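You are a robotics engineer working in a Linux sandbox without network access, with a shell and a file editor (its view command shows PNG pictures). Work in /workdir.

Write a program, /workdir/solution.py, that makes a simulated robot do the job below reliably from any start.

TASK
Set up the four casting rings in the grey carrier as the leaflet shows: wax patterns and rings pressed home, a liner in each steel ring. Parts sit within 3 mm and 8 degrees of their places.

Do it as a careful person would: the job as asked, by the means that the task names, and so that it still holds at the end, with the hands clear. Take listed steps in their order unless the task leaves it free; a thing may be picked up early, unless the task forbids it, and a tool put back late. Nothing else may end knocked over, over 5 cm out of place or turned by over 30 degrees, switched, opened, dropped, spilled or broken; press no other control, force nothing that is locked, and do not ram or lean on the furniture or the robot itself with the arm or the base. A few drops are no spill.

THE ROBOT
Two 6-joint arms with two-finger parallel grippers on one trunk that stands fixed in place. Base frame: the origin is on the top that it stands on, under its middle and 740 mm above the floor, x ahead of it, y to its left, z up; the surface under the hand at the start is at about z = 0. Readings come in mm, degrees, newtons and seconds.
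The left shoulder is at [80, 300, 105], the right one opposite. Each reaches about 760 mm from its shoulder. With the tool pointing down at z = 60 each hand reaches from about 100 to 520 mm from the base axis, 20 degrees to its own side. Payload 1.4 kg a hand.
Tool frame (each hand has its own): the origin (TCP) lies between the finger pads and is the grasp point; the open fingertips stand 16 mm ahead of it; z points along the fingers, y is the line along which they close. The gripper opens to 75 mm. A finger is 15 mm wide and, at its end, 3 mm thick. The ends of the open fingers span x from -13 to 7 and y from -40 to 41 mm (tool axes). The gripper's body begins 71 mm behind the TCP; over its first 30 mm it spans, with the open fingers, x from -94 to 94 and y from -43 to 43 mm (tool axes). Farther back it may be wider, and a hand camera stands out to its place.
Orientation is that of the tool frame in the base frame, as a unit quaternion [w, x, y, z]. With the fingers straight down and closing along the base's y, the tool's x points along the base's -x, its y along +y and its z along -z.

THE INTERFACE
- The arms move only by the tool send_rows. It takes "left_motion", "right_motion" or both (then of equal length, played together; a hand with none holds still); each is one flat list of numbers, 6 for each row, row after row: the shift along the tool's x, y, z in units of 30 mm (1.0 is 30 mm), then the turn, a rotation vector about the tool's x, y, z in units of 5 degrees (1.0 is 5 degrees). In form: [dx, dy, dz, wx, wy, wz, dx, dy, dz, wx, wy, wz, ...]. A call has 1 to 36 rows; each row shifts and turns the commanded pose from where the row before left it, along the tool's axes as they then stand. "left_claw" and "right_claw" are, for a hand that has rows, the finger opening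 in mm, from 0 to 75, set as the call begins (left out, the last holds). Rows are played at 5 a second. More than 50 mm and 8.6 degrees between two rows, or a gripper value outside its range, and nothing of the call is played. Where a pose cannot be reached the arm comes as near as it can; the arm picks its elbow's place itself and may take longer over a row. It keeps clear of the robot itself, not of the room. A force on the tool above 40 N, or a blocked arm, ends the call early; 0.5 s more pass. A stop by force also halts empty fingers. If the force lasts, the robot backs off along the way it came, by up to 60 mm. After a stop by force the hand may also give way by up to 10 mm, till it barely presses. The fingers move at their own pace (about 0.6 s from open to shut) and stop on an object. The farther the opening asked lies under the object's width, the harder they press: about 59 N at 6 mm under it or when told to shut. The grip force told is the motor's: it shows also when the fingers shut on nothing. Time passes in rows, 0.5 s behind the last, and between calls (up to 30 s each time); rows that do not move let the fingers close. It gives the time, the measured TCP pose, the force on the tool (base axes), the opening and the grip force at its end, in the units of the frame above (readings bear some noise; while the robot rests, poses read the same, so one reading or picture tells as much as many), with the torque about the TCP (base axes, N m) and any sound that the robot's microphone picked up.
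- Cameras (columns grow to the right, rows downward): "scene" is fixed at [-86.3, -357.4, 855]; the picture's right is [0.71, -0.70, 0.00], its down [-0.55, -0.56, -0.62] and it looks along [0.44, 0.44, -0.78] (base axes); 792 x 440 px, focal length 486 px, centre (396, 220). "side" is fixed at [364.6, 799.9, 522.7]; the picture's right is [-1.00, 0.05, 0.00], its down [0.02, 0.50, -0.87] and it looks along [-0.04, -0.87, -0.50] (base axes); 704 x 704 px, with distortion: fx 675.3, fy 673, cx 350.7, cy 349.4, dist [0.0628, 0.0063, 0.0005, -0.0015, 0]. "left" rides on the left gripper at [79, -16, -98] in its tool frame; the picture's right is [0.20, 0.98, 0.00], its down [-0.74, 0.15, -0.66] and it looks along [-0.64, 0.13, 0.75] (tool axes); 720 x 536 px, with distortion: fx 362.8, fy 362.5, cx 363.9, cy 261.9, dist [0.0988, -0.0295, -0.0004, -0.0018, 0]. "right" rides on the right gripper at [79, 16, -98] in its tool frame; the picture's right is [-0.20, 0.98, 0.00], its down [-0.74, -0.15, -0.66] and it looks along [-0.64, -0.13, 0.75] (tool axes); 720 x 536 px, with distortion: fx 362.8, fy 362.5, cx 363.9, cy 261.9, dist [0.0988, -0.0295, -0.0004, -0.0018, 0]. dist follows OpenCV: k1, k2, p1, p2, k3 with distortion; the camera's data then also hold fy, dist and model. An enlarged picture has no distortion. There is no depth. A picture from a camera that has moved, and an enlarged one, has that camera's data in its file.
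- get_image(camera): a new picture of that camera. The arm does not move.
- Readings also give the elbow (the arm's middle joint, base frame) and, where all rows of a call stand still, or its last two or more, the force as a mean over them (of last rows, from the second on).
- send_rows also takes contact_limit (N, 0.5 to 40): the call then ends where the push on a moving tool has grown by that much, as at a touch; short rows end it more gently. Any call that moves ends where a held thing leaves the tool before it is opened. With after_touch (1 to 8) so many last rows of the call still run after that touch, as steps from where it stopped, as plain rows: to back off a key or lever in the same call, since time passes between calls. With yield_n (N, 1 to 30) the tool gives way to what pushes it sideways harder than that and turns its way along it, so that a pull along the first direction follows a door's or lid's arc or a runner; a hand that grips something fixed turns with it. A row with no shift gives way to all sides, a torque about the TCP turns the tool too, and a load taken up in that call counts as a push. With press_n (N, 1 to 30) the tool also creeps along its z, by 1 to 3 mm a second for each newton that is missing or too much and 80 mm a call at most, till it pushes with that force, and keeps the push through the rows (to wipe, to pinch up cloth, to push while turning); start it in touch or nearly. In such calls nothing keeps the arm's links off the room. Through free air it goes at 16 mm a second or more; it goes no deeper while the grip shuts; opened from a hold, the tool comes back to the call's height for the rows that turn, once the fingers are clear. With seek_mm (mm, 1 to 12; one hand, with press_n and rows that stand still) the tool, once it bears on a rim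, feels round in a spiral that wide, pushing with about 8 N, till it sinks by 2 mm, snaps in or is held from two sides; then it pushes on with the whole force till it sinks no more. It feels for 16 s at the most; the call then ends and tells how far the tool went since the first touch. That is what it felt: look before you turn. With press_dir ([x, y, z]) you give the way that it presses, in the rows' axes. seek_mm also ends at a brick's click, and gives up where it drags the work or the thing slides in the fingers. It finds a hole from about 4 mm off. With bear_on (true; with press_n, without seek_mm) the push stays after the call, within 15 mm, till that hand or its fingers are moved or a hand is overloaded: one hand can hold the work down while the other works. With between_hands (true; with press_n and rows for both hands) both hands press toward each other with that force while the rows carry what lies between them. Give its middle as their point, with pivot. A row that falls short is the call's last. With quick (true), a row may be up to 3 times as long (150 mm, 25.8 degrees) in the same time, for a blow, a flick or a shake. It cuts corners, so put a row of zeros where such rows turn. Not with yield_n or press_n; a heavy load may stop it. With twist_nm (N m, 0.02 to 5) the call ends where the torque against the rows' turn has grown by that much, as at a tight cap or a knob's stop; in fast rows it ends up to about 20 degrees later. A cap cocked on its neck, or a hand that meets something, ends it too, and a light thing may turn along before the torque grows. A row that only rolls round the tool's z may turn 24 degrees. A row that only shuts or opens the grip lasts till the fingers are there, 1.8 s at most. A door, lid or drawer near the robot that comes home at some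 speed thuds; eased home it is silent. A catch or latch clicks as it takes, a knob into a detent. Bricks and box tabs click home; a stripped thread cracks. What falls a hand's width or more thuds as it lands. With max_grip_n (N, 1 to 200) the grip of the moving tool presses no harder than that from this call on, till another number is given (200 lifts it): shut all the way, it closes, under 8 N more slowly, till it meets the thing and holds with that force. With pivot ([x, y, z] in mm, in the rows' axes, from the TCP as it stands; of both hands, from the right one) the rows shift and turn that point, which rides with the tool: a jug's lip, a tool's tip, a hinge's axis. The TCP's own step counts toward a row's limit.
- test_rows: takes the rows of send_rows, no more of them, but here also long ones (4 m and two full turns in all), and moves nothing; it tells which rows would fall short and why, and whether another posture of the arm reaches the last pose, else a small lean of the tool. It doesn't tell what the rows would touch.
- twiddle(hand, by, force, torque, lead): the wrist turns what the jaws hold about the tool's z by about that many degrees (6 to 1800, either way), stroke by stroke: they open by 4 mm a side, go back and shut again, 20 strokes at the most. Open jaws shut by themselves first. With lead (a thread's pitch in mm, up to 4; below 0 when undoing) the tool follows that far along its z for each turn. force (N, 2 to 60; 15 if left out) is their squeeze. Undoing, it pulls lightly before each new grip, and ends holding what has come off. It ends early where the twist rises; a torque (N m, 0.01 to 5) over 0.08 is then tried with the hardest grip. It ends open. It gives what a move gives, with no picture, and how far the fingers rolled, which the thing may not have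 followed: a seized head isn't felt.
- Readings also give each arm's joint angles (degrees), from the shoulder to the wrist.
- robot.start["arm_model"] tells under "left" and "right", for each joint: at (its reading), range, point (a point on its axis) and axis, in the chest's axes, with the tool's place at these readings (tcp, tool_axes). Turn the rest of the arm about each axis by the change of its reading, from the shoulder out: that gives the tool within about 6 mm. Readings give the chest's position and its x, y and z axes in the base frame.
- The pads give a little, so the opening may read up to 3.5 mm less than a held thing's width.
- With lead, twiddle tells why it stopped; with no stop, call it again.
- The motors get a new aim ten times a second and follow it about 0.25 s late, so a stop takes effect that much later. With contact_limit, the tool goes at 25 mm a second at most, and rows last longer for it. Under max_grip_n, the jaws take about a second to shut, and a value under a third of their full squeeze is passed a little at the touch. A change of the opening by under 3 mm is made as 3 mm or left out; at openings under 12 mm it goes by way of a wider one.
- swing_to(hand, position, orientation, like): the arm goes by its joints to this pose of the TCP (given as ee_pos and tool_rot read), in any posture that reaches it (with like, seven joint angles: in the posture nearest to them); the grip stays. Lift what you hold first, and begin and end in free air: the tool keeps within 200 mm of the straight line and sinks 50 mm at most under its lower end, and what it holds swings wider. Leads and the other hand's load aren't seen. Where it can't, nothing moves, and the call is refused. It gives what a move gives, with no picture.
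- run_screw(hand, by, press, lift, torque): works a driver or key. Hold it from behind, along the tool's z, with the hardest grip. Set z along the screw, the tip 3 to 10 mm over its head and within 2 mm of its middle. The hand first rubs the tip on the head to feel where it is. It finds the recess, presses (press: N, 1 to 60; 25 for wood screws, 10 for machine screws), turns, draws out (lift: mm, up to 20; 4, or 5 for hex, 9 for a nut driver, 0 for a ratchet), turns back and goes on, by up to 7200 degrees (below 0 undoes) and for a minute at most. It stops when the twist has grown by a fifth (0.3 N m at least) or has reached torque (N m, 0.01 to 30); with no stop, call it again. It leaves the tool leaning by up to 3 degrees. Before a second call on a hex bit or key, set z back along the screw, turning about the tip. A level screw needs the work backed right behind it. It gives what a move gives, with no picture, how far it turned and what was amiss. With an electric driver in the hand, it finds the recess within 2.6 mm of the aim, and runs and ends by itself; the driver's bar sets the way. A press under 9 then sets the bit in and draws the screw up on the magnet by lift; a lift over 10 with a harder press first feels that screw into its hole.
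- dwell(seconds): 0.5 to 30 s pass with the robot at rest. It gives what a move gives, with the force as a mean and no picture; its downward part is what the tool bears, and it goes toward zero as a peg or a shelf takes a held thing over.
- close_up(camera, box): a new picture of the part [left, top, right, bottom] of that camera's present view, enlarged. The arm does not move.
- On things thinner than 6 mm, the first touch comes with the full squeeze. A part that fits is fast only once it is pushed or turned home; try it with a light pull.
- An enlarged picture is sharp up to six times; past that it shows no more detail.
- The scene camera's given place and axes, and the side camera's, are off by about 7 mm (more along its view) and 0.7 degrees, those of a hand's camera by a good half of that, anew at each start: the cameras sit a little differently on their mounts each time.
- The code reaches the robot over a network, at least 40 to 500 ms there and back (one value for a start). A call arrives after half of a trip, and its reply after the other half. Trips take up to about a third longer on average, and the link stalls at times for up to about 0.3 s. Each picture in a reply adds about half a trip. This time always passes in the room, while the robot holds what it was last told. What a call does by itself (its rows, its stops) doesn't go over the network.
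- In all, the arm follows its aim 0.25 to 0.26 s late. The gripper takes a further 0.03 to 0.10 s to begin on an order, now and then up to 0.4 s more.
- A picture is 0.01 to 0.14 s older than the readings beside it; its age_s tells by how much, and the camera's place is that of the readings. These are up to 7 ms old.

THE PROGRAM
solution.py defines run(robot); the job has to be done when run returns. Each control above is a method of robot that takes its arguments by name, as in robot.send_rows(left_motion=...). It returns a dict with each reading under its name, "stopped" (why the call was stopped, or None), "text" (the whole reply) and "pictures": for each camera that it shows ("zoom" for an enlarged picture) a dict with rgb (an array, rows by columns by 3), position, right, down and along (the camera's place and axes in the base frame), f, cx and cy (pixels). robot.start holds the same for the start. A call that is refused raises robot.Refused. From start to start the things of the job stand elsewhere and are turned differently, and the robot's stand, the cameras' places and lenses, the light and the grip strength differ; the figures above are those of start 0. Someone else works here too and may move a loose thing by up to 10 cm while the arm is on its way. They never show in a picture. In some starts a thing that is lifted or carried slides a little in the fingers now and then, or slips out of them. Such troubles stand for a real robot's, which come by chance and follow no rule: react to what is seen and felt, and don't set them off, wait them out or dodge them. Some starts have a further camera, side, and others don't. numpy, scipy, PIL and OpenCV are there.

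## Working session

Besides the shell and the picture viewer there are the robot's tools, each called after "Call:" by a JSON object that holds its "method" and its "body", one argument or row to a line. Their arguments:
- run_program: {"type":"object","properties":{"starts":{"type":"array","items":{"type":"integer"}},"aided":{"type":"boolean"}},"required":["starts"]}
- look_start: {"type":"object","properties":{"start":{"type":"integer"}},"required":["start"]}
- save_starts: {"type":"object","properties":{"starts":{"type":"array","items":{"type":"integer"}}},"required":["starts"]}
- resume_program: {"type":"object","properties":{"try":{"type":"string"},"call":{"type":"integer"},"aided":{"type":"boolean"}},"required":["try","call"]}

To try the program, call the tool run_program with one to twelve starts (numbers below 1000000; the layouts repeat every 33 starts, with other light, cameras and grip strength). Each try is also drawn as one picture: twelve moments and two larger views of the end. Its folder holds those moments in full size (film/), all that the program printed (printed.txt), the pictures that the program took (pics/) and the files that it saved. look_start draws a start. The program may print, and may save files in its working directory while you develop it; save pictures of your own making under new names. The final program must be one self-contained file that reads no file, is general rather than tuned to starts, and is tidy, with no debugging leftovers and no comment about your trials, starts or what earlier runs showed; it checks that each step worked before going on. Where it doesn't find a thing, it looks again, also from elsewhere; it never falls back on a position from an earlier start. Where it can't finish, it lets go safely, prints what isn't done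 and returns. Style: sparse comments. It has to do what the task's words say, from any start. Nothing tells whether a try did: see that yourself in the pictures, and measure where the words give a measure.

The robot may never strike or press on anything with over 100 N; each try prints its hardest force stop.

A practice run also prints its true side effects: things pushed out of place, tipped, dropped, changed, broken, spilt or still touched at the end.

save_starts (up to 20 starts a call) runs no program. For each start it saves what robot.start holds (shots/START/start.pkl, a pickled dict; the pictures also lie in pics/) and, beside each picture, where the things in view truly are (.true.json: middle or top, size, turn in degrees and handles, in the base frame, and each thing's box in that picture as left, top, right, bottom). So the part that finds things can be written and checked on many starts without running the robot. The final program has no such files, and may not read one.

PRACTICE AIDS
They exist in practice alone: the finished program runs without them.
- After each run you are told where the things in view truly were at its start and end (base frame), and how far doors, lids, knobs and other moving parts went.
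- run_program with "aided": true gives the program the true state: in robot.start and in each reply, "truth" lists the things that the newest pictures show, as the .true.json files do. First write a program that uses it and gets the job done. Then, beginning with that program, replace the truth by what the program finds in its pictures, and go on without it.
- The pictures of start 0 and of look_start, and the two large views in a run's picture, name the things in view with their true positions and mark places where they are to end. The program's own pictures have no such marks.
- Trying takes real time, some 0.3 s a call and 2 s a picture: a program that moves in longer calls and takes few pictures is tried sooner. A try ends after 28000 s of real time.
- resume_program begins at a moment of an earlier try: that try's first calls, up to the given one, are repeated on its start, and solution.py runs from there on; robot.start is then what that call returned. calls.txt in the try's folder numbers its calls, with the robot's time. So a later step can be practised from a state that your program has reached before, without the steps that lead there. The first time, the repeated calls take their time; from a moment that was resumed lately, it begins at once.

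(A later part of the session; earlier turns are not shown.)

```bash
cd /workdir; cat src/f_job.py
```

```text
# ---------------------------------------------------------------- planning

PAD = np.array([0., 0., 9.])
SPINS = np.arange(0, 360, 10) * DEG
# The height in a part's own frame at which it is gripped.
GRIP = {'base': 15.5, 'pattern': 32, 'ring': 36, 'liner': 48}
# Heights over the table: a part's foot once home, the mouth that it enters, its foot on arrival and when let go.
SEAT = {'base': 8.4, 'pattern': 20.1, 'ring': 13.9, 'liner': 13.9}
MOUTH = {'base': 14, 'pattern': 30.4, 'ring': 25.4, 'liner': 67.9}
ARRIVAL = {'base': 40, 'pattern': 56, 'ring': 72, 'liner': 88}
RELEASE = {'base': 8.4, 'pattern': 23.6, 'ring': 17, 'liner': 30}


def grasps(part, pose):
    """Tool poses that take a part, the part's pose in the tool for each, and how much each is disliked."""
    pad = np.array([-3., 0, 12]) if part.kind == 'pattern' else PAD
    if lean(pose) < 40 * DEG:
        tilts = {'base': (0, 15, 30), 'pattern': (0, 20, 40), 'ring': (0, 15, 30, 45), 'liner': (0, 15, 30)}[part.kind]
        yaws, tilts = grid(SPINS, np.unique(np.outer([-1, 1], tilts))).T
        tools = tool_pose(apply(pose, GRIP[part.kind] * UP), yaws, tilts * DEG) @ shift(*-pad)
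        return tools, inv(tools) @ pose, abs(tilts) / 5
    if part.kind == 'pattern':
        ends, tilts = pose[None], (-45, -30, -15, 0, 15, 30, 34, 38, 42, 46)
    else:
        ends, tilts = np.array([pose, pose @ shift(z=part.shape.height) @ turn(X, np.pi)]), (0, 15, 30, 34, 38, 42, 46)
    end, way, tilt, roll = grid(range(len(ends)), (1, -1), tilts, (0, -15, 15)).T
    ends, points = ends[end], apply(ends[end], GRIP[part.kind] * UP)
    yaws = np.arctan2(way * ends[:, 1, 2], way * ends[:, 0, 2])
    tools = tool_pose(points, yaws, way * tilt * DEG, roll * DEG) @ shift(*-pad)
    if part.kind == 'pattern':
        tips = place_balls(tools, finger_balls(FINGER, part.opening - 8))
        tools[:, 2, 3] += np.maximum(points[:, 2] - 14, 0) + .7 - (tips[..., 2] - tips[..., 3]).min(-1)
    stem_hidden = (part.kind == 'pattern') * np.maximum(tilt + 87 - lean(pose) / DEG - 36, 0)
    return tools, inv(tools) @ ends, 9 * (roll != 0) + stem_hidden / 3


def pressing_width(part):
    """The opening at which the fingertips bear on a part's crowns or on either side of its rim."""
    if part.kind == 'pattern':
        return max(0, 2 * part.shape.crowns[0, 0] - 3)
    inner, outer = part.shape.solids[0, :2]
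    return inner + outer - (5 if part.kind == 'liner' else 3)


class Planner(World):
    def holder(self, part):
        """The thing that a part goes into."""
        kind = 'ring' if part.kind == 'liner' else 'base'
        return self.carrier if part.kind == 'base' else next(p for p in self.parts if (p.kind, p.pocket) == (kind, part.pocket))

    def seat(self, part):
        return shift(*apply(self.carrier.pose, (*POCKETS[part.pocket], 0))[:2], SEAT[part.kind])

    def ease(self, arm, tools, width, ignore, rises=(0, 25, 55), leeway=0):
        """The room that an arm has while it comes down to each tool pose; below zero where it can't."""
        q = np.array([arm.joints_for(shift(z=rise) @ tools) for rise in rises])
        ease = np.minimum((arm.slack(q).min(0) / DEG - 3) * 2, 15)
        for poses in q:
            if (ease > 0).any():
                room = self.room(arm, poses[ease > 0], width, ignore, False, True)
                ease[ease > 0] = np.minimum(ease[ease > 0], room + leeway)
        return np.where(ease > 0, ease, -99)

    def fitting(self, arm, part, in_hand):
        """The best tool pose for setting a held part into its seat, and the room there."""
        tools = shift(*self.seat(part)[:2, 3], RELEASE[part.kind]) @ turn(Z, SPINS) @ inv(in_hand)
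        ease = self.ease(arm, tools, 2 * part.shape.radius + 10, [part, self.holder(part)], (0, 30, 65))
        k = (ease - 2 * abs(np.nan_to_num(arm.joints_for(tools)[:, 4]))).argmax()
        return tools[k], ease[k]

    def pressing(self, part):
        """The arm, the tool pose and the point of the tool for pressing on a part in its seat."""
        yaws, tilts = grid(SPINS, [0, -12, 12, -25, 25]).T
        tips = np.c_[1 - 4.5 * np.sign(tilts), 0 * tilts, 16 + 0 * tilts]
        tools = tool_pose(apply(self.seat(part), part.shape.height * UP), yaws, tilts * DEG) @ shift(*-tips.T)
        inside = [p for p in self.parts if p.pocket == part.pocket]
        worth = np.array([self.ease(arm, tools, pressing_width(part), inside, (-5, 30)) - abs(tilts) / 3
                          - length(np.nan_to_num(arm.joints_for(tools)) * [1, 0, 0, 0, 0, 2]) for arm in self.arms])
        if worth.max() < -50:
            raise Setback('no room to press on it')
        if part.kind == 'pattern':
            crowns = part.shape.crowns @ part.pose[:3, :3].T
            for side in (-1, 1):
                fingertips = side * part.shape.crowns[0, 0] * tools[:, None, :2, 1]
                worth -= 2 * length(fingertips - (crowns - crowns.mean(0))[:, :2]).min(-1)
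        side, k = np.unravel_index(worth.argmax(), worth.shape)
        return self.arms[side], tools[k], tips[k]

    def plan(self, part, aside, clearance, leeway=0):
        """The arm and the grasp for a part, and a move on the table that must come first, if any. None if there is no way."""
        known, part.clearance = {}, clearance

        def fitting_ease(arm, in_hand):
            key = arm.name, *np.round(in_hand[:3, 2] * 20), *np.round(inv(in_hand)[2, 3:])
            if key not in known:
                known[key] = self.fitting(arm, part, in_hand)[1] if in_hand[2, 2] < -.45 else -99
            return known[key]

        def direct(pose, most=np.inf):
            tools, holds, costs = grasps(part, pose)
            options = []
            for arm in self.arms:
                ease = np.array([fitting_ease(arm, hold) if cost < most else -99 for hold, cost in zip(holds, costs)], float)
                ease[ease > 0] = np.minimum(ease[ease > 0], self.ease(arm, tools[ease > 0], part.opening, [part]))
                worth = np.where(ease > 2.5, ease - costs, -99)
                options.append((worth.max(), arm, tools[worth.argmax()], holds[worth.argmax()]))
            return max(options, key=lambda option: option[0])

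        worth, *choice = (-99,) if aside else direct(part.pose)
        best = (worth + 5, *choice, None)
        if best[0] < 14:
            tools, holds, costs = grasps(part, part.pose)
            takes = [(arm, self.ease(arm, tools, part.opening, [part], leeway=leeway)) for arm in self.arms]
            most = max((ease - costs).max() for _, ease in takes)
            for move in self.free_moves(part):
                if best[0] > most - 1:
                    break
                worth = max(direct(move @ part.pose, 8)[0], -12)
                for arm, ease in takes:
                    k = np.flatnonzero((ease > 1) & (ease - costs + worth - 15 > best[0]))
                    both = np.minimum(ease[k], self.ease(arm, move @ tools[k], part.opening, [part])) - costs[k]
                    if len(k) and both.max() + worth - 15 > best[0]:
                        best = (both.max() + worth - 15, arm, tools[k[both.argmax()]], holds[k[both.argmax()]], move)
        if best[0] < -50:
            return None
        note('plan', part.name, 'worth %.1f' % best[0], best[1].name, 'tilt %.0f' % (lean(best[2] @ DOWN) / DEG), 'roll %.0f' % (np.arcsin(best[2][2, 1]) / DEG), best[4] is not None, clearance, leeway)
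        return best[1:]

    def free_moves(self, part):
        """Moves in the table's plane that bring a part to a free place."""
        places = np.c_[rng.uniform([170, -200], [440, 330], (3000, 2)), np.zeros(3000)]
        places[:, 1] += max(0, self.carrier.pose[1, 3] - 200)
        things = [self.carrier, self.clutter] + self.leaflets + self.loose([part])
        room = np.min([thing.distance(places + z * UP) for thing in things for z in (10, 30)], 0)
        places = places[(room > part.shape.radius + 28) & self.clutter.on_table(places)][:240]
        moves = shift(*places.T) @ turn(Z, rng.uniform(0, 2 * np.pi, len(places))) @ shift(*-part.centre[:2])
        return moves @ shift(z=-max(0, part.underside - 2))


# ---------------------------------------------------------------- the job

class Job(Planner):
    def inspect(self, part):
        """Measures a part on the table from two sides."""
        views = []
        for arm in self.two_sides(part.centre, 22, [part]):
            views.append(self.look(arm, part.centre, part.frame))
            if self.clutter.distance(part.centre[None])[0] < 70:
                self.clutter.carve([self.look(arm, part.centre, 130)])
        tilt = .25 if part.kind == 'pattern' else .02
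        for doubt in (1, 3):
            pose, share = measure(views, part, np.array([4, 4, 2, tilt, tilt, .2]) * doubt, self.loose([part]))
            show('inspect', views, part, pose, share, apply(pose, part.middle), lean(pose) / DEG)
            if share > .5:
                part.pose = pose
                return
        part.pose = None
        raise Setback('it is not where it was')

    def pick(self, arm, part, tool):
        self.park(self.other(arm))
        self.travel(arm, arm.joints_for(shift(z=55) @ tool), part.opening)
        view = self.look(arm, part.centre, part.frame)
        pose, share = search([view], part.shape, part.pose, shift(*part.centre), [2, 2, .7, .01, .01, .03],
                             self.loose([part]), 2.)
        show('pregrasp', [view], part, pose, share)
        if share < .4:
            raise Setback('it has moved')
        tool = shift(*(apply(pose, part.middle) - part.centre) * [1, 1, part.kind != 'pattern']) @ tool
        part.pose = pose
        ok = arm.line_up(tool, PAD, 7, 1.)
        rest = arm.lower(PAD, apply(tool, PAD)[2])
        note('grasp miss', ok, untwist(inv(tool) @ arm.tool) * [1, 1, 1, 57, 57, 57], rest)
        if rest > 5:
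            raise Setback('the fingers met something')
        arm.grip(0, 2 if part.soft else 14 if part.kind == 'pattern' else 30)
        arm.play([arm.aim], hold=2)
        note('width', arm.width, 2 * part.shape.radius)
        if not .7 * part.shape.radius < arm.width < 2 * part.shape.radius + 6:
            raise Setback('the grip missed it')
        arm.held, arm.in_hand, arm.taken_at = part, inv(arm.tool) @ part.pose, arm.tool
        arm.in_hand[1, 3] -= apply(arm.in_hand, GRIP[part.kind] * UP)[1]
        arm.rise(55)
        if part.kind != 'pattern':
            view = self.look(arm, apply(arm.tool @ arm.in_hand, part.middle), 45)
            self.in_fingers(arm, [view], arm.tool, np.array([2, 1, 2, .03, .06, .03]))

    def in_fingers(self, arm, views, tool, spread):
        """Measures the held part, which may have slid in the fingers."""
        part = arm.held
        if part.soft:
            across = np.r_[arm.in_hand[1, :2], 0, 0]
            part.squash = np.eye(4) - np.outer(across, across) * max(0, 1 - (arm.width + 1.3) / 2 / part.shape.radius)
        start, pivot = tool @ arm.in_hand @ part.squash, tool @ shift(*apply(arm.in_hand, GRIP[part.kind] * UP))
        pose, share = search(views, part.shape, start, pivot, spread, self.loose(), 1.3)
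        if share < .75:
            slid = search(views, part.shape, start, pivot, np.maximum(spread, [4, 1, 4, .04, .14, .04]), self.loose(), 2.5)
            pose, share = slid if slid[1] > share + .05 else (pose, share)
        pose = pose @ inv(part.squash)
        show('held', views, part, pose, share, untwist(inv(pivot) @ pose @ inv(arm.in_hand) @ inv(tool) @ pivot) * [1, 1, 1, 57, 57, 57], screens=self.loose())
        if share < .4:
            raise Setback('it cannot be made out in the fingers')
        arm.in_hand, part.pose = inv(tool) @ pose, pose

    def anchored(self, arm, part, height):
        """A picture of a part's place, its camera set right by the thing that the part goes into; None if that is not seen."""
        holder, mouth = self.holder(part), np.r_[self.seat(part)[:2, 3], MOUTH[part.kind]]
        view = self.look(arm, mouth + height * UP, 62 if part.kind == 'base' else 48)
        screens, tilt = self.loose([holder]) + [self.carrier] * (part.kind != 'base'), .003 if part.kind == 'base' else .015
        if arm.held or self.other(arm).held:
            screens.append(part)
        found = []
        for doubt in (1, 3):
            spread = np.array([2, 2, 2, tilt, tilt, .005]) * doubt
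            found.append(search([view], holder.shape, holder.pose, shift(*mouth), spread, screens, 1 + .5 * doubt))
            if found[-1][1] > .55:
                break
        pose, share = max(found, key=lambda pair: pair[1])
        view.offset = apply(pose @ inv(holder.pose), mouth) - mouth
        show('anchor', [view], holder, pose, share, view.offset, screens=screens)
        view.pose = shift(*-view.offset) @ view.pose
        return view if share > .4 else None

    def call_witness(self, arm, part, tool):
        """Brings the other hand's camera to where it sees from the side how a part is set in. Gives its arm, or None."""
        other, mouth = self.other(arm), np.r_[self.seat(part)[:2, 3], MOUTH[part.kind]]
        hover = shift(z=mouth[2] - RELEASE[part.kind] + 5) @ tool
        try:
            q, eyes, worth = self.viewpoints(other, mouth, 14, [p for p in self.parts if p.pocket == part.pocket])
            rays = unit(mouth - eyes)
            worth += length(np.cross(rays, unit(mouth - (hover @ arm.mount)[:3, 3]))) - 1.5 * abs(rays[:, 2] + .55)
            hand = np.vstack([place_balls(hover, finger_balls(FINGER_FILLING, arm.width)),
                              arm.balls(arm.joints_for(hover), arm.width, load=False)]) + [0, 0, 0, 2]
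            foot = mouth + grid([-.8, 0, .8], [-.8, 0, .8], [0, 1]) * [part.shape.radius, part.shape.radius, 22]
            worth -= [2 * blocked(eye, foot, hand).mean() for eye in eyes]
            for rise in (0, 35, 65):
                worth[~(self.apart(other.balls(q, 0), arm, arm.joints_for(shift(z=rise) @ tool)) > 35)] = -9
            if worth.max() > -8:
                self.travel(other, q[worth.argmax()], 0)
                note('witness', eyes[worth.argmax()] - mouth, worth.max())
                return other
        except Setback:
            pass
        return None

    def sight(self, arm, witness, height=5, spread=(1.2, 1, 1.2, .02, .03, .02)):
        """Measures the held part against its place. Gives the shift from the pictures to the arm's reckoning."""
        part = arm.held
        part.pose = arm.tool @ arm.in_hand
        views = [self.anchored(each, part, height) for each in (arm, witness) if each]
        if not views[0]:
            self.in_doubt = True
            raise Setback('its place is not where it was')
        self.in_fingers(arm, [view for view in views if view], shift(*-views[0].offset) @ arm.tool, spread)
        return views[0].offset

    def upright(self, arm, place):
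        """The tool pose nearest to the present one that holds the part upright at a place."""
        axis = (arm.tool @ arm.in_hand)[:3, 2]
        tool = twist(np.r_[0, 0, 0, unit(np.cross(axis, UP)) * np.arccos(min(axis[2], 1))]) @ arm.tool
        return shift(*place - (tool @ arm.in_hand)[:3, 3]) @ tool

    def enter(self, arm, witness):
        """Lines the held part up over its place and lowers it in. Tells whether it is in."""
        part = arm.held
        mouth = np.r_[self.seat(part)[:2, 3], MOUTH[part.kind]]
        tolerance = .45 if part.kind in ('base', 'liner') else .7
        # The foot comes down along an arc, which crosses the axis at the first of these depths and ends at the second.
        crossing, depth = (2.5, mouth[2] - RELEASE['pattern']) if part.kind == 'pattern' else (0, 5)
        for _ in range(5):
            offset = self.sight(arm, witness)
            foot, goal = arm.in_hand[:3, 3], self.upright(arm, mouth + offset - crossing * UP)
            note('off hover', untwist(inv(arm.hover(goal, foot, 4.5 + crossing) @ arm.in_hand) @ arm.tool @ arm.in_hand) * [1, 1, 1, 57, 57, 57])
            if arm.line_up(goal, foot, 4.5 + crossing, tolerance + .15, tries=0) and lean(part.pose) < 3 * DEG:
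                break
            arm.line_up(goal, foot, 4.5 + crossing, tolerance)
        rest = arm.lower(foot, mouth[2] + offset[2] - depth)
        note('lowered', rest, apply(arm.tool, foot) - offset - mouth)
        offset = self.sight(arm, witness)
        miss = part.pose[:3, 3] - mouth
        note('seen at', miss, lean(part.pose) / DEG)
        inside = miss[2] < 2.5 - depth and length(miss[:2]) < 3.5
        if inside and part.kind in ('ring', 'liner'):
            goal = self.upright(arm, offset + [*mouth[:2], RELEASE[part.kind]])
            fingers = place_balls(goal, finger_balls(FINGER, arm.width))
            spare = (fingers[:, 2] - fingers[:, 3]).min() - offset[2] - mouth[2] - 3
            arm.glide(shift(z=max(0, -spare)) @ goal, step=6)
            part.pose = shift(*-offset) @ arm.tool @ arm.in_hand
            if part.kind == 'liner':
                self.sight(arm, witness)
                note('seen at', part.pose[:3, 3] - mouth, lean(part.pose) / DEG)
                inside = part.pose[2, 3] < mouth[2] - 12
        if not inside:
            arm.rise(max(mouth[2] + 5 - part.pose[2, 3], 4))
        return inside

    def insert(self, arm):
        part = arm.held
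        tool, ease = self.fitting(arm, part, arm.in_hand)
        note('fitting', ease, 'tilt %.0f' % (lean(tool @ DOWN) / DEG))
        if ease < 1:
            raise Setback('no room for the hand')
        x, y = self.seat(part)[:2, 3]
        self.travel(arm, arm.joints_for(shift(z=ARRIVAL[part.kind] - RELEASE[part.kind]) @ tool))
        witness = self.call_witness(arm, part, tool) if part.kind != 'base' else None
        offset = self.sight(arm, witness, 22, (2, 1, 2, .06, .06, .06))
        if part.kind == 'ring':
            arm.glide(self.upright(arm, offset + [x, y, ARRIVAL['ring'] - 8]))
        arm.glide(arm.hover(self.upright(arm, offset + [x, y, MOUTH[part.kind]]), arm.in_hand[:3, 3], 6))
        if not any(self.enter(arm, witness) for _ in range(5)):
            raise Setback('it does not go in')
        part.placed, part.doubted = True, False
        self.let_go(arm)

    def let_go(self, arm):
        if arm.held:
            arm.held.squash, arm.held = np.eye(4), None
        arm.grip(min(75, arm.width + 13), 200)
        arm.rise(60)

    def set_down(self, arm, tool):
        """Lays the held part on the table."""
        part = arm.held
        self.travel(arm, arm.joints_for(shift(z=55) @ tool))
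        arm.glide(shift(z=5) @ tool)
        note('set down', arm.lower(PAD, apply(tool, PAD)[2]))
        part.pose = shift(z=tool[2, 3] - arm.tool[2, 3]) @ arm.tool @ arm.in_hand
        self.let_go(arm)

    def is_lined(self, views, liner):
        """Whether a steel ring is dull inside. A bare one mirrors the colour of its base."""
        seat = self.seat(liner)
        wall = apply(seat, ((liner.shape.radius - 1.5) * spokes(24)[0] + np.arange(20, 47, 3)[:, None, None] * UP).reshape(-1, 3))
        samples = []
        for view in views:
            top = wall + (view.eye - wall) * (MOUTH['liner'] - wall[:, 2:]) / (view.eye[2] - wall[:, 2:])
            seen = view.shows(wall) & (length((top - seat[:3, 3])[:, :2]) < liner.shape.radius - 2.5)
            samples += list(view.sample(view.chroma(), view.project(wall[seen])) - view.arm.cast)
        note('lined', len(samples), np.median(samples, 0) if samples else None)
        return len(samples) > 10 and length(np.median(samples, 0)) < .4

    def review(self, views, part, doubt=1):
        """Measures a part that was put in its place. Tells whether it stands there."""
        seat, views = self.seat(part), [view for view in views if view]
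        if not views or part.kind == 'liner' and not self.is_lined(views, part):
            return False
        screens, pivot = self.loose([part]) + [self.carrier], shift(*seat[:2, 3], MOUTH[part.kind] - 4)
        spread = np.array([.7, .7, 1.5, .09, .09, .15] if part.kind == 'pattern' else [.7, .7, 1.5, .04, .04, .001]) * doubt
        starts = [best_spin(views, part, seat, screens), shift(z=seat[2, 3] + 1 - part.pose[2, 3]) @ part.pose]
        pose, share = max((search(views, part.shape, start, pivot, spread, screens, 1.3) for start in starts),
                          key=lambda pair: pair[1])
        miss = pose[:3, 3] - seat[:3, 3]
        show('review', views, part, pose, share, miss, lean(pose) / DEG, screens=screens)
        if share < .45:
            return False
        part.pose, part.seen = pose, True
        return length(miss[:2]) < 3 and miss[2] < RELEASE[part.kind] - SEAT[part.kind] + 4 and lean(pose) < 15 * DEG

    def examine(self, part):
        """Looks at a part's place from two sides. A part that is not in it counts as loose again."""
        mouth = np.r_[self.seat(part)[:2, 3], MOUTH[part.kind]]
        inside = [p for p in self.parts if p.pocket == part.pocket]
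        views = [self.anchored(arm, part, 12) for arm in self.two_sides(mouth, 20, inside)]
        if not any(views):
            self.in_doubt = True
            raise Setback('its place is not where it was')
        part.seen = False
        if not any(self.review(views, part, doubt) for doubt in (1, 4)) and not part.snapped:
            part.pose, part.placed = part.pose if part.seen else None, False
            raise Setback('it does not stand in its place')

    def is_home(self, part):
        if part.kind in ('pattern', 'ring'):
            return part.snapped and (part.kind == 'pattern' or lean(part.pose) < 3 * DEG)
        return lean(part.pose) < 2.7 * DEG and part.pose[2, 3] < SEAT[part.kind] + 1.8

    def secure(self, part):
        """Checks a part in its place from above, and presses on it until it is home."""
        seat = self.seat(part)
        for examined in (part.doubted, True):
            part.doubted = True
            if examined:
                self.examine(part)
            arm, tool, tip = self.pressing(part)
            self.park(self.other(arm))
            self.travel(arm, arm.joints_for(shift(z=18 + part.pose[2, 3] - seat[2, 3]) @ tool), pressing_width(part))
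            view = self.anchored(arm, part, 12)
            if view and (examined or self.review([view], part)):
                break
        else:
            raise Setback('its place cannot be seen from above')
        if not self.is_home(part):
            top = part.shape.height * UP
            goal, centred = shift(*apply(part.pose, top) + view.offset - apply(seat, top)) @ tool, shift(*view.offset) @ tool
            arm.line_up(goal, tip, 4, .6)
            note('touch', arm.lower(tip, apply(goal, tip)[2] + .5), apply(arm.tool, tip) - apply(goal, tip))
            if part.kind in ('base', 'liner') or part.snapped:
                arm.press(centred, tip, 4 if part.kind == 'liner' else 10)
            else:
                snaps = arm.snaps
                for force in (9, 17, 25, 33):
                    sunk = min(apply(arm.tool, tip)[2] - apply(centred, tip)[2], 1)
                    arm.press(shift(z=max(sunk, -4) - 1.5) @ centred, tip, force)
                    part.snapped = arm.snaps > snaps
                    if part.snapped:
                        break
            arm.glide(shift(z=18) @ goal)
            standing = part.kind == 'pattern' or self.review([self.anchored(arm, part, 12)], part)
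            if not (standing and self.is_home(part)):
                raise Setback('it did not go home')
        spin = np.arctan2(part.pose[1, 0], part.pose[0, 0])
        part.pose, part.done, part.doubted = seat @ turn(Z, spin), True, False
        arm.rise(30)

    def carry(self, part, aside=False):
        """Takes a part to its place, or to a free spot from where it can be taken better."""
        self.inspect(part)
        plan = self.plan(part, aside, 9) or self.plan(part, aside, 4.5)
        neighbours = [p for p in self.loose([part]) if not p.placed and length(p.centre - part.centre) < 110]
        if not plan and neighbours and not aside and part.cleared < 3:
            part.cleared += 1
            return self.carry(min(neighbours, key=lambda p: length(p.centre - part.centre)), True)
        plan = plan or self.plan(part, aside, 4.5, 4)
        if not plan:
            raise Setback('no way to take it')
        arm, tool, hold, move = plan
        part.pose = tool @ hold
        self.pick(arm, part, tool)
        if move is None:
            self.insert(arm)
        else:
            self.set_down(arm, move @ arm.taken_at)

    def install(self, part):
        if part.pose is None or self.in_doubt:
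            self.in_doubt = False
            self.remap()
        if part.pose is None:
            part.pose, part.placed = self.seat(part), True
            self.examine(part)
        for _ in range(3):
            if not part.placed:
                self.carry(part)
        if not part.placed:
            raise Setback('it cannot be taken the right way')
        self.secure(part)

    def free_hands(self):
        """Puts back what a hand holds and lifts the hands clear."""
        for arm in sorted(self.arms * 3, key=lambda arm: not arm.held):
            try:
                if arm.held and arm.width < 3:
                    arm.held.pose, arm.held.squash, arm.held = None, np.eye(4), None
                if arm.held:
                    arm.rise(np.clip(80 - (arm.tool @ arm.in_hand)[2, 3], 5, 70))
                    self.set_down(arm, arm.taken_at)
                elif arm.tool[2, 3] < 75:
                    self.let_go(arm)
                self.park(arm)
            except (Setback, self.robot.Refused) as reason:
                note('free hands', arm.name, reason)

    def attempt(self, step, part):
        try:
            step(part)
        except (Setback, self.robot.Refused) as reason:
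            note('SETBACK', part.name, reason)
            part.trouble = str(reason)
            self.free_hands()

    def work(self):
        for _, group in itertools.groupby(self.parts, lambda part: part.kind):
            group = list(group)
            for _ in range(7):
                for part in group:
                    before = self.parts[:self.parts.index(part)]
                    if not part.done and all(p.done for p in before if p.pocket == part.pocket):
                        checkpoint(self, part)
                        self.attempt(self.install, part)
            for arm in self.arms:
                arm.shyness = 0
        for part in self.parts:
            if part.done and part.kind in ('ring', 'liner'):
                part.done = False
                for _ in range(3):
                    if not part.done:
                        self.attempt(self.install, part)


def run(robot):
    job = Job(robot)
    try:
        job.map_table()
        job.work()
    except (Setback, robot.Refused) as reason:
        print('Stopped early:', reason)
    job.free_hands()
    for part in job.parts:
        if not part.done:
            print(f'Not done: the {part.name} ({part.trouble}).')
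```

```bash
cd /workdir; cat src/x_dev.py src/fake.py src/mk.sh src/ed.py m.py; cat t4.py; ls runs | tail -12; ls runs/028_start0 | head -30
```

```text
import os, pickle, time
np.set_printoptions(precision=1, suppress=True, linewidth=170)
SAVE = True
LOG = dict(n=0, file=None, robot=None, part='')


def note(*a):
    with open('log.txt', 'a') as f:
        print('[%d]' % LOG['robot'].calls, *[round(float(x), 2) if isinstance(x, (float, np.floating)) else x for x in a], file=f)


def show(tag, views, part, pose, share, *extra, screens=()):
    LOG['n'] += 1
    ims = []
    for v in views:
        im = (255 * (v.rgb / 255.) ** .7).astype(np.uint8).copy()
        T = pose @ getattr(part, 'squash', np.eye(4))
        pts, _ = visible_outline(v, part.shape, T, 2., screens)
        for p in v.project(apply(T, pts)):
            cv2.circle(im, (int(round(p[0])), int(round(p[1]))), 1, (255, 0, 255), -1)
        cv2.putText(im, '%d %s %.2f' % (LOG['n'], tag, share), (8, 28), 0, .9, (255, 255, 255), 2)
        ims.append(cv2.resize(im, (720, 540)))
    cv2.imwrite('v%03d.jpg' % LOG['n'], np.hstack(ims)[..., ::-1])
    if SAVE:
        pickle.dump(dict(views=[{k: (v.name if k == 'arm' else v) for k, v in v.__dict__.items() if k != 'cache'} for v in views], pose=pose, name=getattr(part, 'name', 'carrier'),
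                     screens=[(p.name, p.pose) for p in screens], extra=extra, squash=getattr(part, 'squash', None)), open('v%03d.pkl' % LOG['n'], 'wb'))
    note('#%d' % LOG['n'], tag, 'share %.2f' % share, *extra)


class Proxy:
    def __init__(self, robot, calls=0):
        self.r, self.calls, self.start, self.Refused = robot, calls, robot.start, robot.Refused

    def __getattr__(self, name):
        if name.startswith('__') or name == 'r':
        def call(**k):
            self.calls += 1
            reply = getattr(self.r, name)(**k)
            if name != 'close_up':
                text = reply['text']
                odd = [l for l in text.split('\n') if any(w in l for w in ('sound', 'click', 'thud', 'crack', 'hear'))]
                if reply['stopped'] or odd:
                    note('!!', name, reply['stopped'], odd)
                self.last = reply
            return reply
        return call


def freeze(o):
    if isinstance(o, (Part, Carrier, Leaflet, Clutter, Arm)):
        return {k: v for k, v in o.__dict__.items() if k in ('pose', 'placed', 'snapped', 'done', 'doubted', 'fingertip', 'errors', 'cast', 'lag_precision', 'lag_evidence', 'aim', 'q', 'width', 'lens', 'in_hand', 'height', 'ground', 'table', 'bare')}


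def checkpoint(w, part=None):
    if part is not None:
        note('=====', part.name, 't=%.0f' % (time.time() - LOG['t0']))
    d = dict(parts=[freeze(p) for p in w.parts], carrier=freeze(w.carrier), leaflets=[freeze(l) for l in w.leaflets],
             clutter=freeze(w.clutter), arms=[freeze(a) for a in w.arms], calls=w.robot.calls, start={k: v for k, v in w.robot.start.items() if k != 'pictures'})
    pickle.dump(d, open('ck%d.pkl' % w.robot.calls, 'wb'))


def restore(path, robot):
    d = pickle.load(open(path, 'rb'))
    robot.start = dict(d['start'], pictures={n: a['lens'] for n, a in zip(('left', 'right'), d['arms'])})
    robot.calls = d['calls']
    w = Job(robot)
    for o, s in zip(w.parts + w.arms, d['parts'] + d['arms']):
        o.__dict__.update(s)
    w.carrier, w.leaflets = Carrier(d['carrier']['pose']), [Leaflet(l['pose']) for l in d['leaflets']]
    w.clutter = Clutter.__new__(Clutter)
    w.clutter.__dict__.update(d['clutter'])
    w.clutter.explain([])
    return w


def run(robot):
    import traceback
    robot = LOG['robot'] = Proxy(robot)
    LOG['t0'] = time.time()
    w = restore(RESUME, robot) if RESUME else Job(robot)
    try:
        if not RESUME:
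            w.map_table()
            note('map', w.carrier.pose[:2, 3], [(p.name, None if p.pose is None else p.centre) for p in w.parts])
        experiment(w) if 'experiment' in globals() else w.work()
    except Exception:
        note(traceback.format_exc())
        print(traceback.format_exc()[-200:])
        if w.clutter is not None:
            checkpoint(w)
        return
    w.free_hands()
    checkpoint(w)
    note('END t=%.0f' % (time.time() - LOG['t0']))
    for part in w.parts:
        if not part.done:
            print(f'Not done: the {part.name} ({part.trouble}).')
import pickle,glob,sys
sys.path.insert(0,'/workdir/dev')
from v import mont,gam
for f in sorted(glob.glob('/workdir/src/[a-x]_*.py')): exec(compile(open(f).read(),f,'exec'))
np.set_printoptions(precision=2,suppress=True,linewidth=170)
def note(*a): print(*[round(float(x),2) if isinstance(x,(float,np.floating)) else x for x in a])
class Fake:
    class Refused(Exception):pass
    def __init__(s,start): s.start=start
def load(path,errors=True):
    d=pickle.load(open(path,'rb'));w=Job(Fake(d['start']))
    if errors:
        for a,e in zip(w.arms,d['errors']):a.errors=e
    for v in d['views']:
        o=View.__new__(View);o.__dict__.update(v);o.arm=w.arms[v['hand']=='right'];o.cache={};w.views.append(o)
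    w.data=d;w.truth={t['name']:t for t in d['start'].get('truth',[])}
    return w
def rundir(run): return glob.glob('/workdir/runs/%s*'%run)[0]
def world(run,call=None):
    cks=sorted(int(f.split('ck')[-1][:-4]) for f in glob.glob(rundir(run)+'/ck*.pkl'))
    return restore(rundir(run)+'/ck%d.pkl'%(call or cks[0]),Fake(None))
def shot(w,run,n):
    d=pickle.load(open(rundir(run)+'/v%03d.pkl'%n,'rb'));V=[]
    for v in d['views']:
        o=View.__new__(View);o.__dict__.update(v);o.arm=w.arms[v['arm']=='right'];o.cache={};V.append(o)
    P={p.name:p for p in w.parts};P['carrier']=w.carrier;S=[]
    for name,pose in d['screens']:P[name].pose=pose;S.append(P[name])
    P[d['name']].squash=d.get('squash')
    return V,P[d['name']],d['pose'],S
def draw(v,shape,T,screens=(),g=.6):
    im=gam(v.rgb,g).copy();pts,_=visible_outline(v,shape,T,2.,screens)
    for p in v.project(apply(T,pts)):cv2.circle(im,(int(round(p[0]*8)),int(round(p[1]*8))),10,(255,0,255),-1,cv2.LINE_AA,3)
    return im
# usage: mk.sh [resume checkpoint] [python expr of part indices] [experiment file]
cd /workdir/src; (cat [a-w]_*.py x_dev.py; echo; echo "RESUME='$1'"; echo "ONLY=${2:-range(14)}"; [ -n "$3" ] && cat $3) > /workdir/solution.py; true
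def sub(f,*pairs):
    f='/workdir/src/'+f
    s=open(f).read()
    for a,b in zip(pairs[::2],pairs[1::2]):
        assert s.count(a)==1,(f,a,s.count(a))
        s=s.replace(a,b)
    open(f,'w').write(s)
def cut(f,a,b,new):
    f='/workdir/src/'+f
    s=open(f).read();i=s.index(a);j=s.index(b,i) if b else len(s)
    open(f,'w').write(s[:i]+new+s[j:])
import sys,cv2,glob,numpy as np
sys.path.insert(0,'/workdir/dev')
from v import mont
d=glob.glob('/workdir/runs/%s*'%sys.argv[1])[0];ims=[]
sc=float(sys.argv[2])
for n in sys.argv[3:]:
    im=cv2.imread(f'{d}/v{int(n):03d}.jpg')[...,::-1]
    ims+=[im[:,i:i+720] for i in range(0,im.shape[1],720)]
mont(ims,min(len(ims),int(2.05/sc)),scale=sc)
exec(open('/workdir/src/fake.py').read())
import time,re
run=sys.argv[1];w=world(run);ims=[]
for n in map(int,sys.argv[2:]):
    V,p,T,S=shot(w,run,n)
    tool=V[0].pose@inv(V[0].arm.lens_pose())
    T=T@p.squash
    t=time.time()
    if p.kind=='pattern':
        # as taken: spin by the way it lay
        T=best_spin(V,p,T,S)
    out=[]
    for k in range(4):
        T0=nudged(T,rng.normal(size=6)*[1.5,.7,1.5,.02,.06,.02]*(k>0),tool@shift(*PAD))
        found=[search(V,p.shape,T0,tool@shift(*PAD),np.array([1.5,1.5,1.5,.02,.04,.02])*d,S,sl) for d,sl in ((1,1.2),(np.array([3,1,3,2,4,2]),2.5))]
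        P,sh=max(found,key=lambda f:f[1])
        out.append('%.2f %.2f %s'%(found[0][1],found[1][1],np.round(P[:3,3]-T[:3,3],1)))
    print(n,p.name[:8],*out,'%.1f'%(time.time()-t),sep=' | ')
    ims+=[draw(v,p.shape,P,S)[60:480,120:600] if 0 else cv2.resize(draw(v,p.shape,P,S),(720,540)) for v in V]
mont(ims,4,scale=.52)
018_start0
019_start0
020_start0
021_start0
022_start0
023_start0
024_start0
025_start0
026_start0
027_start0
027_start1
028_start0
calls.txt
ck1004.pkl
ck1038.pkl
ck1046.pkl
ck1133.pkl
ck1221.pkl
ck1396.pkl
ck1404.pkl
ck1482.pkl
ck1741.pkl
ck1929.pkl
ck2096.pkl
ck2373.pkl
ck404.pkl
ck498.pkl
ck592.pkl
ck684.pkl
ck708.pkl
ck794.pkl
ck873.pkl
ck938.pkl
film
film.png
log.txt
pics
printed.txt
solution.py
v001.jpg
v001.pkl
v002.jpg
```

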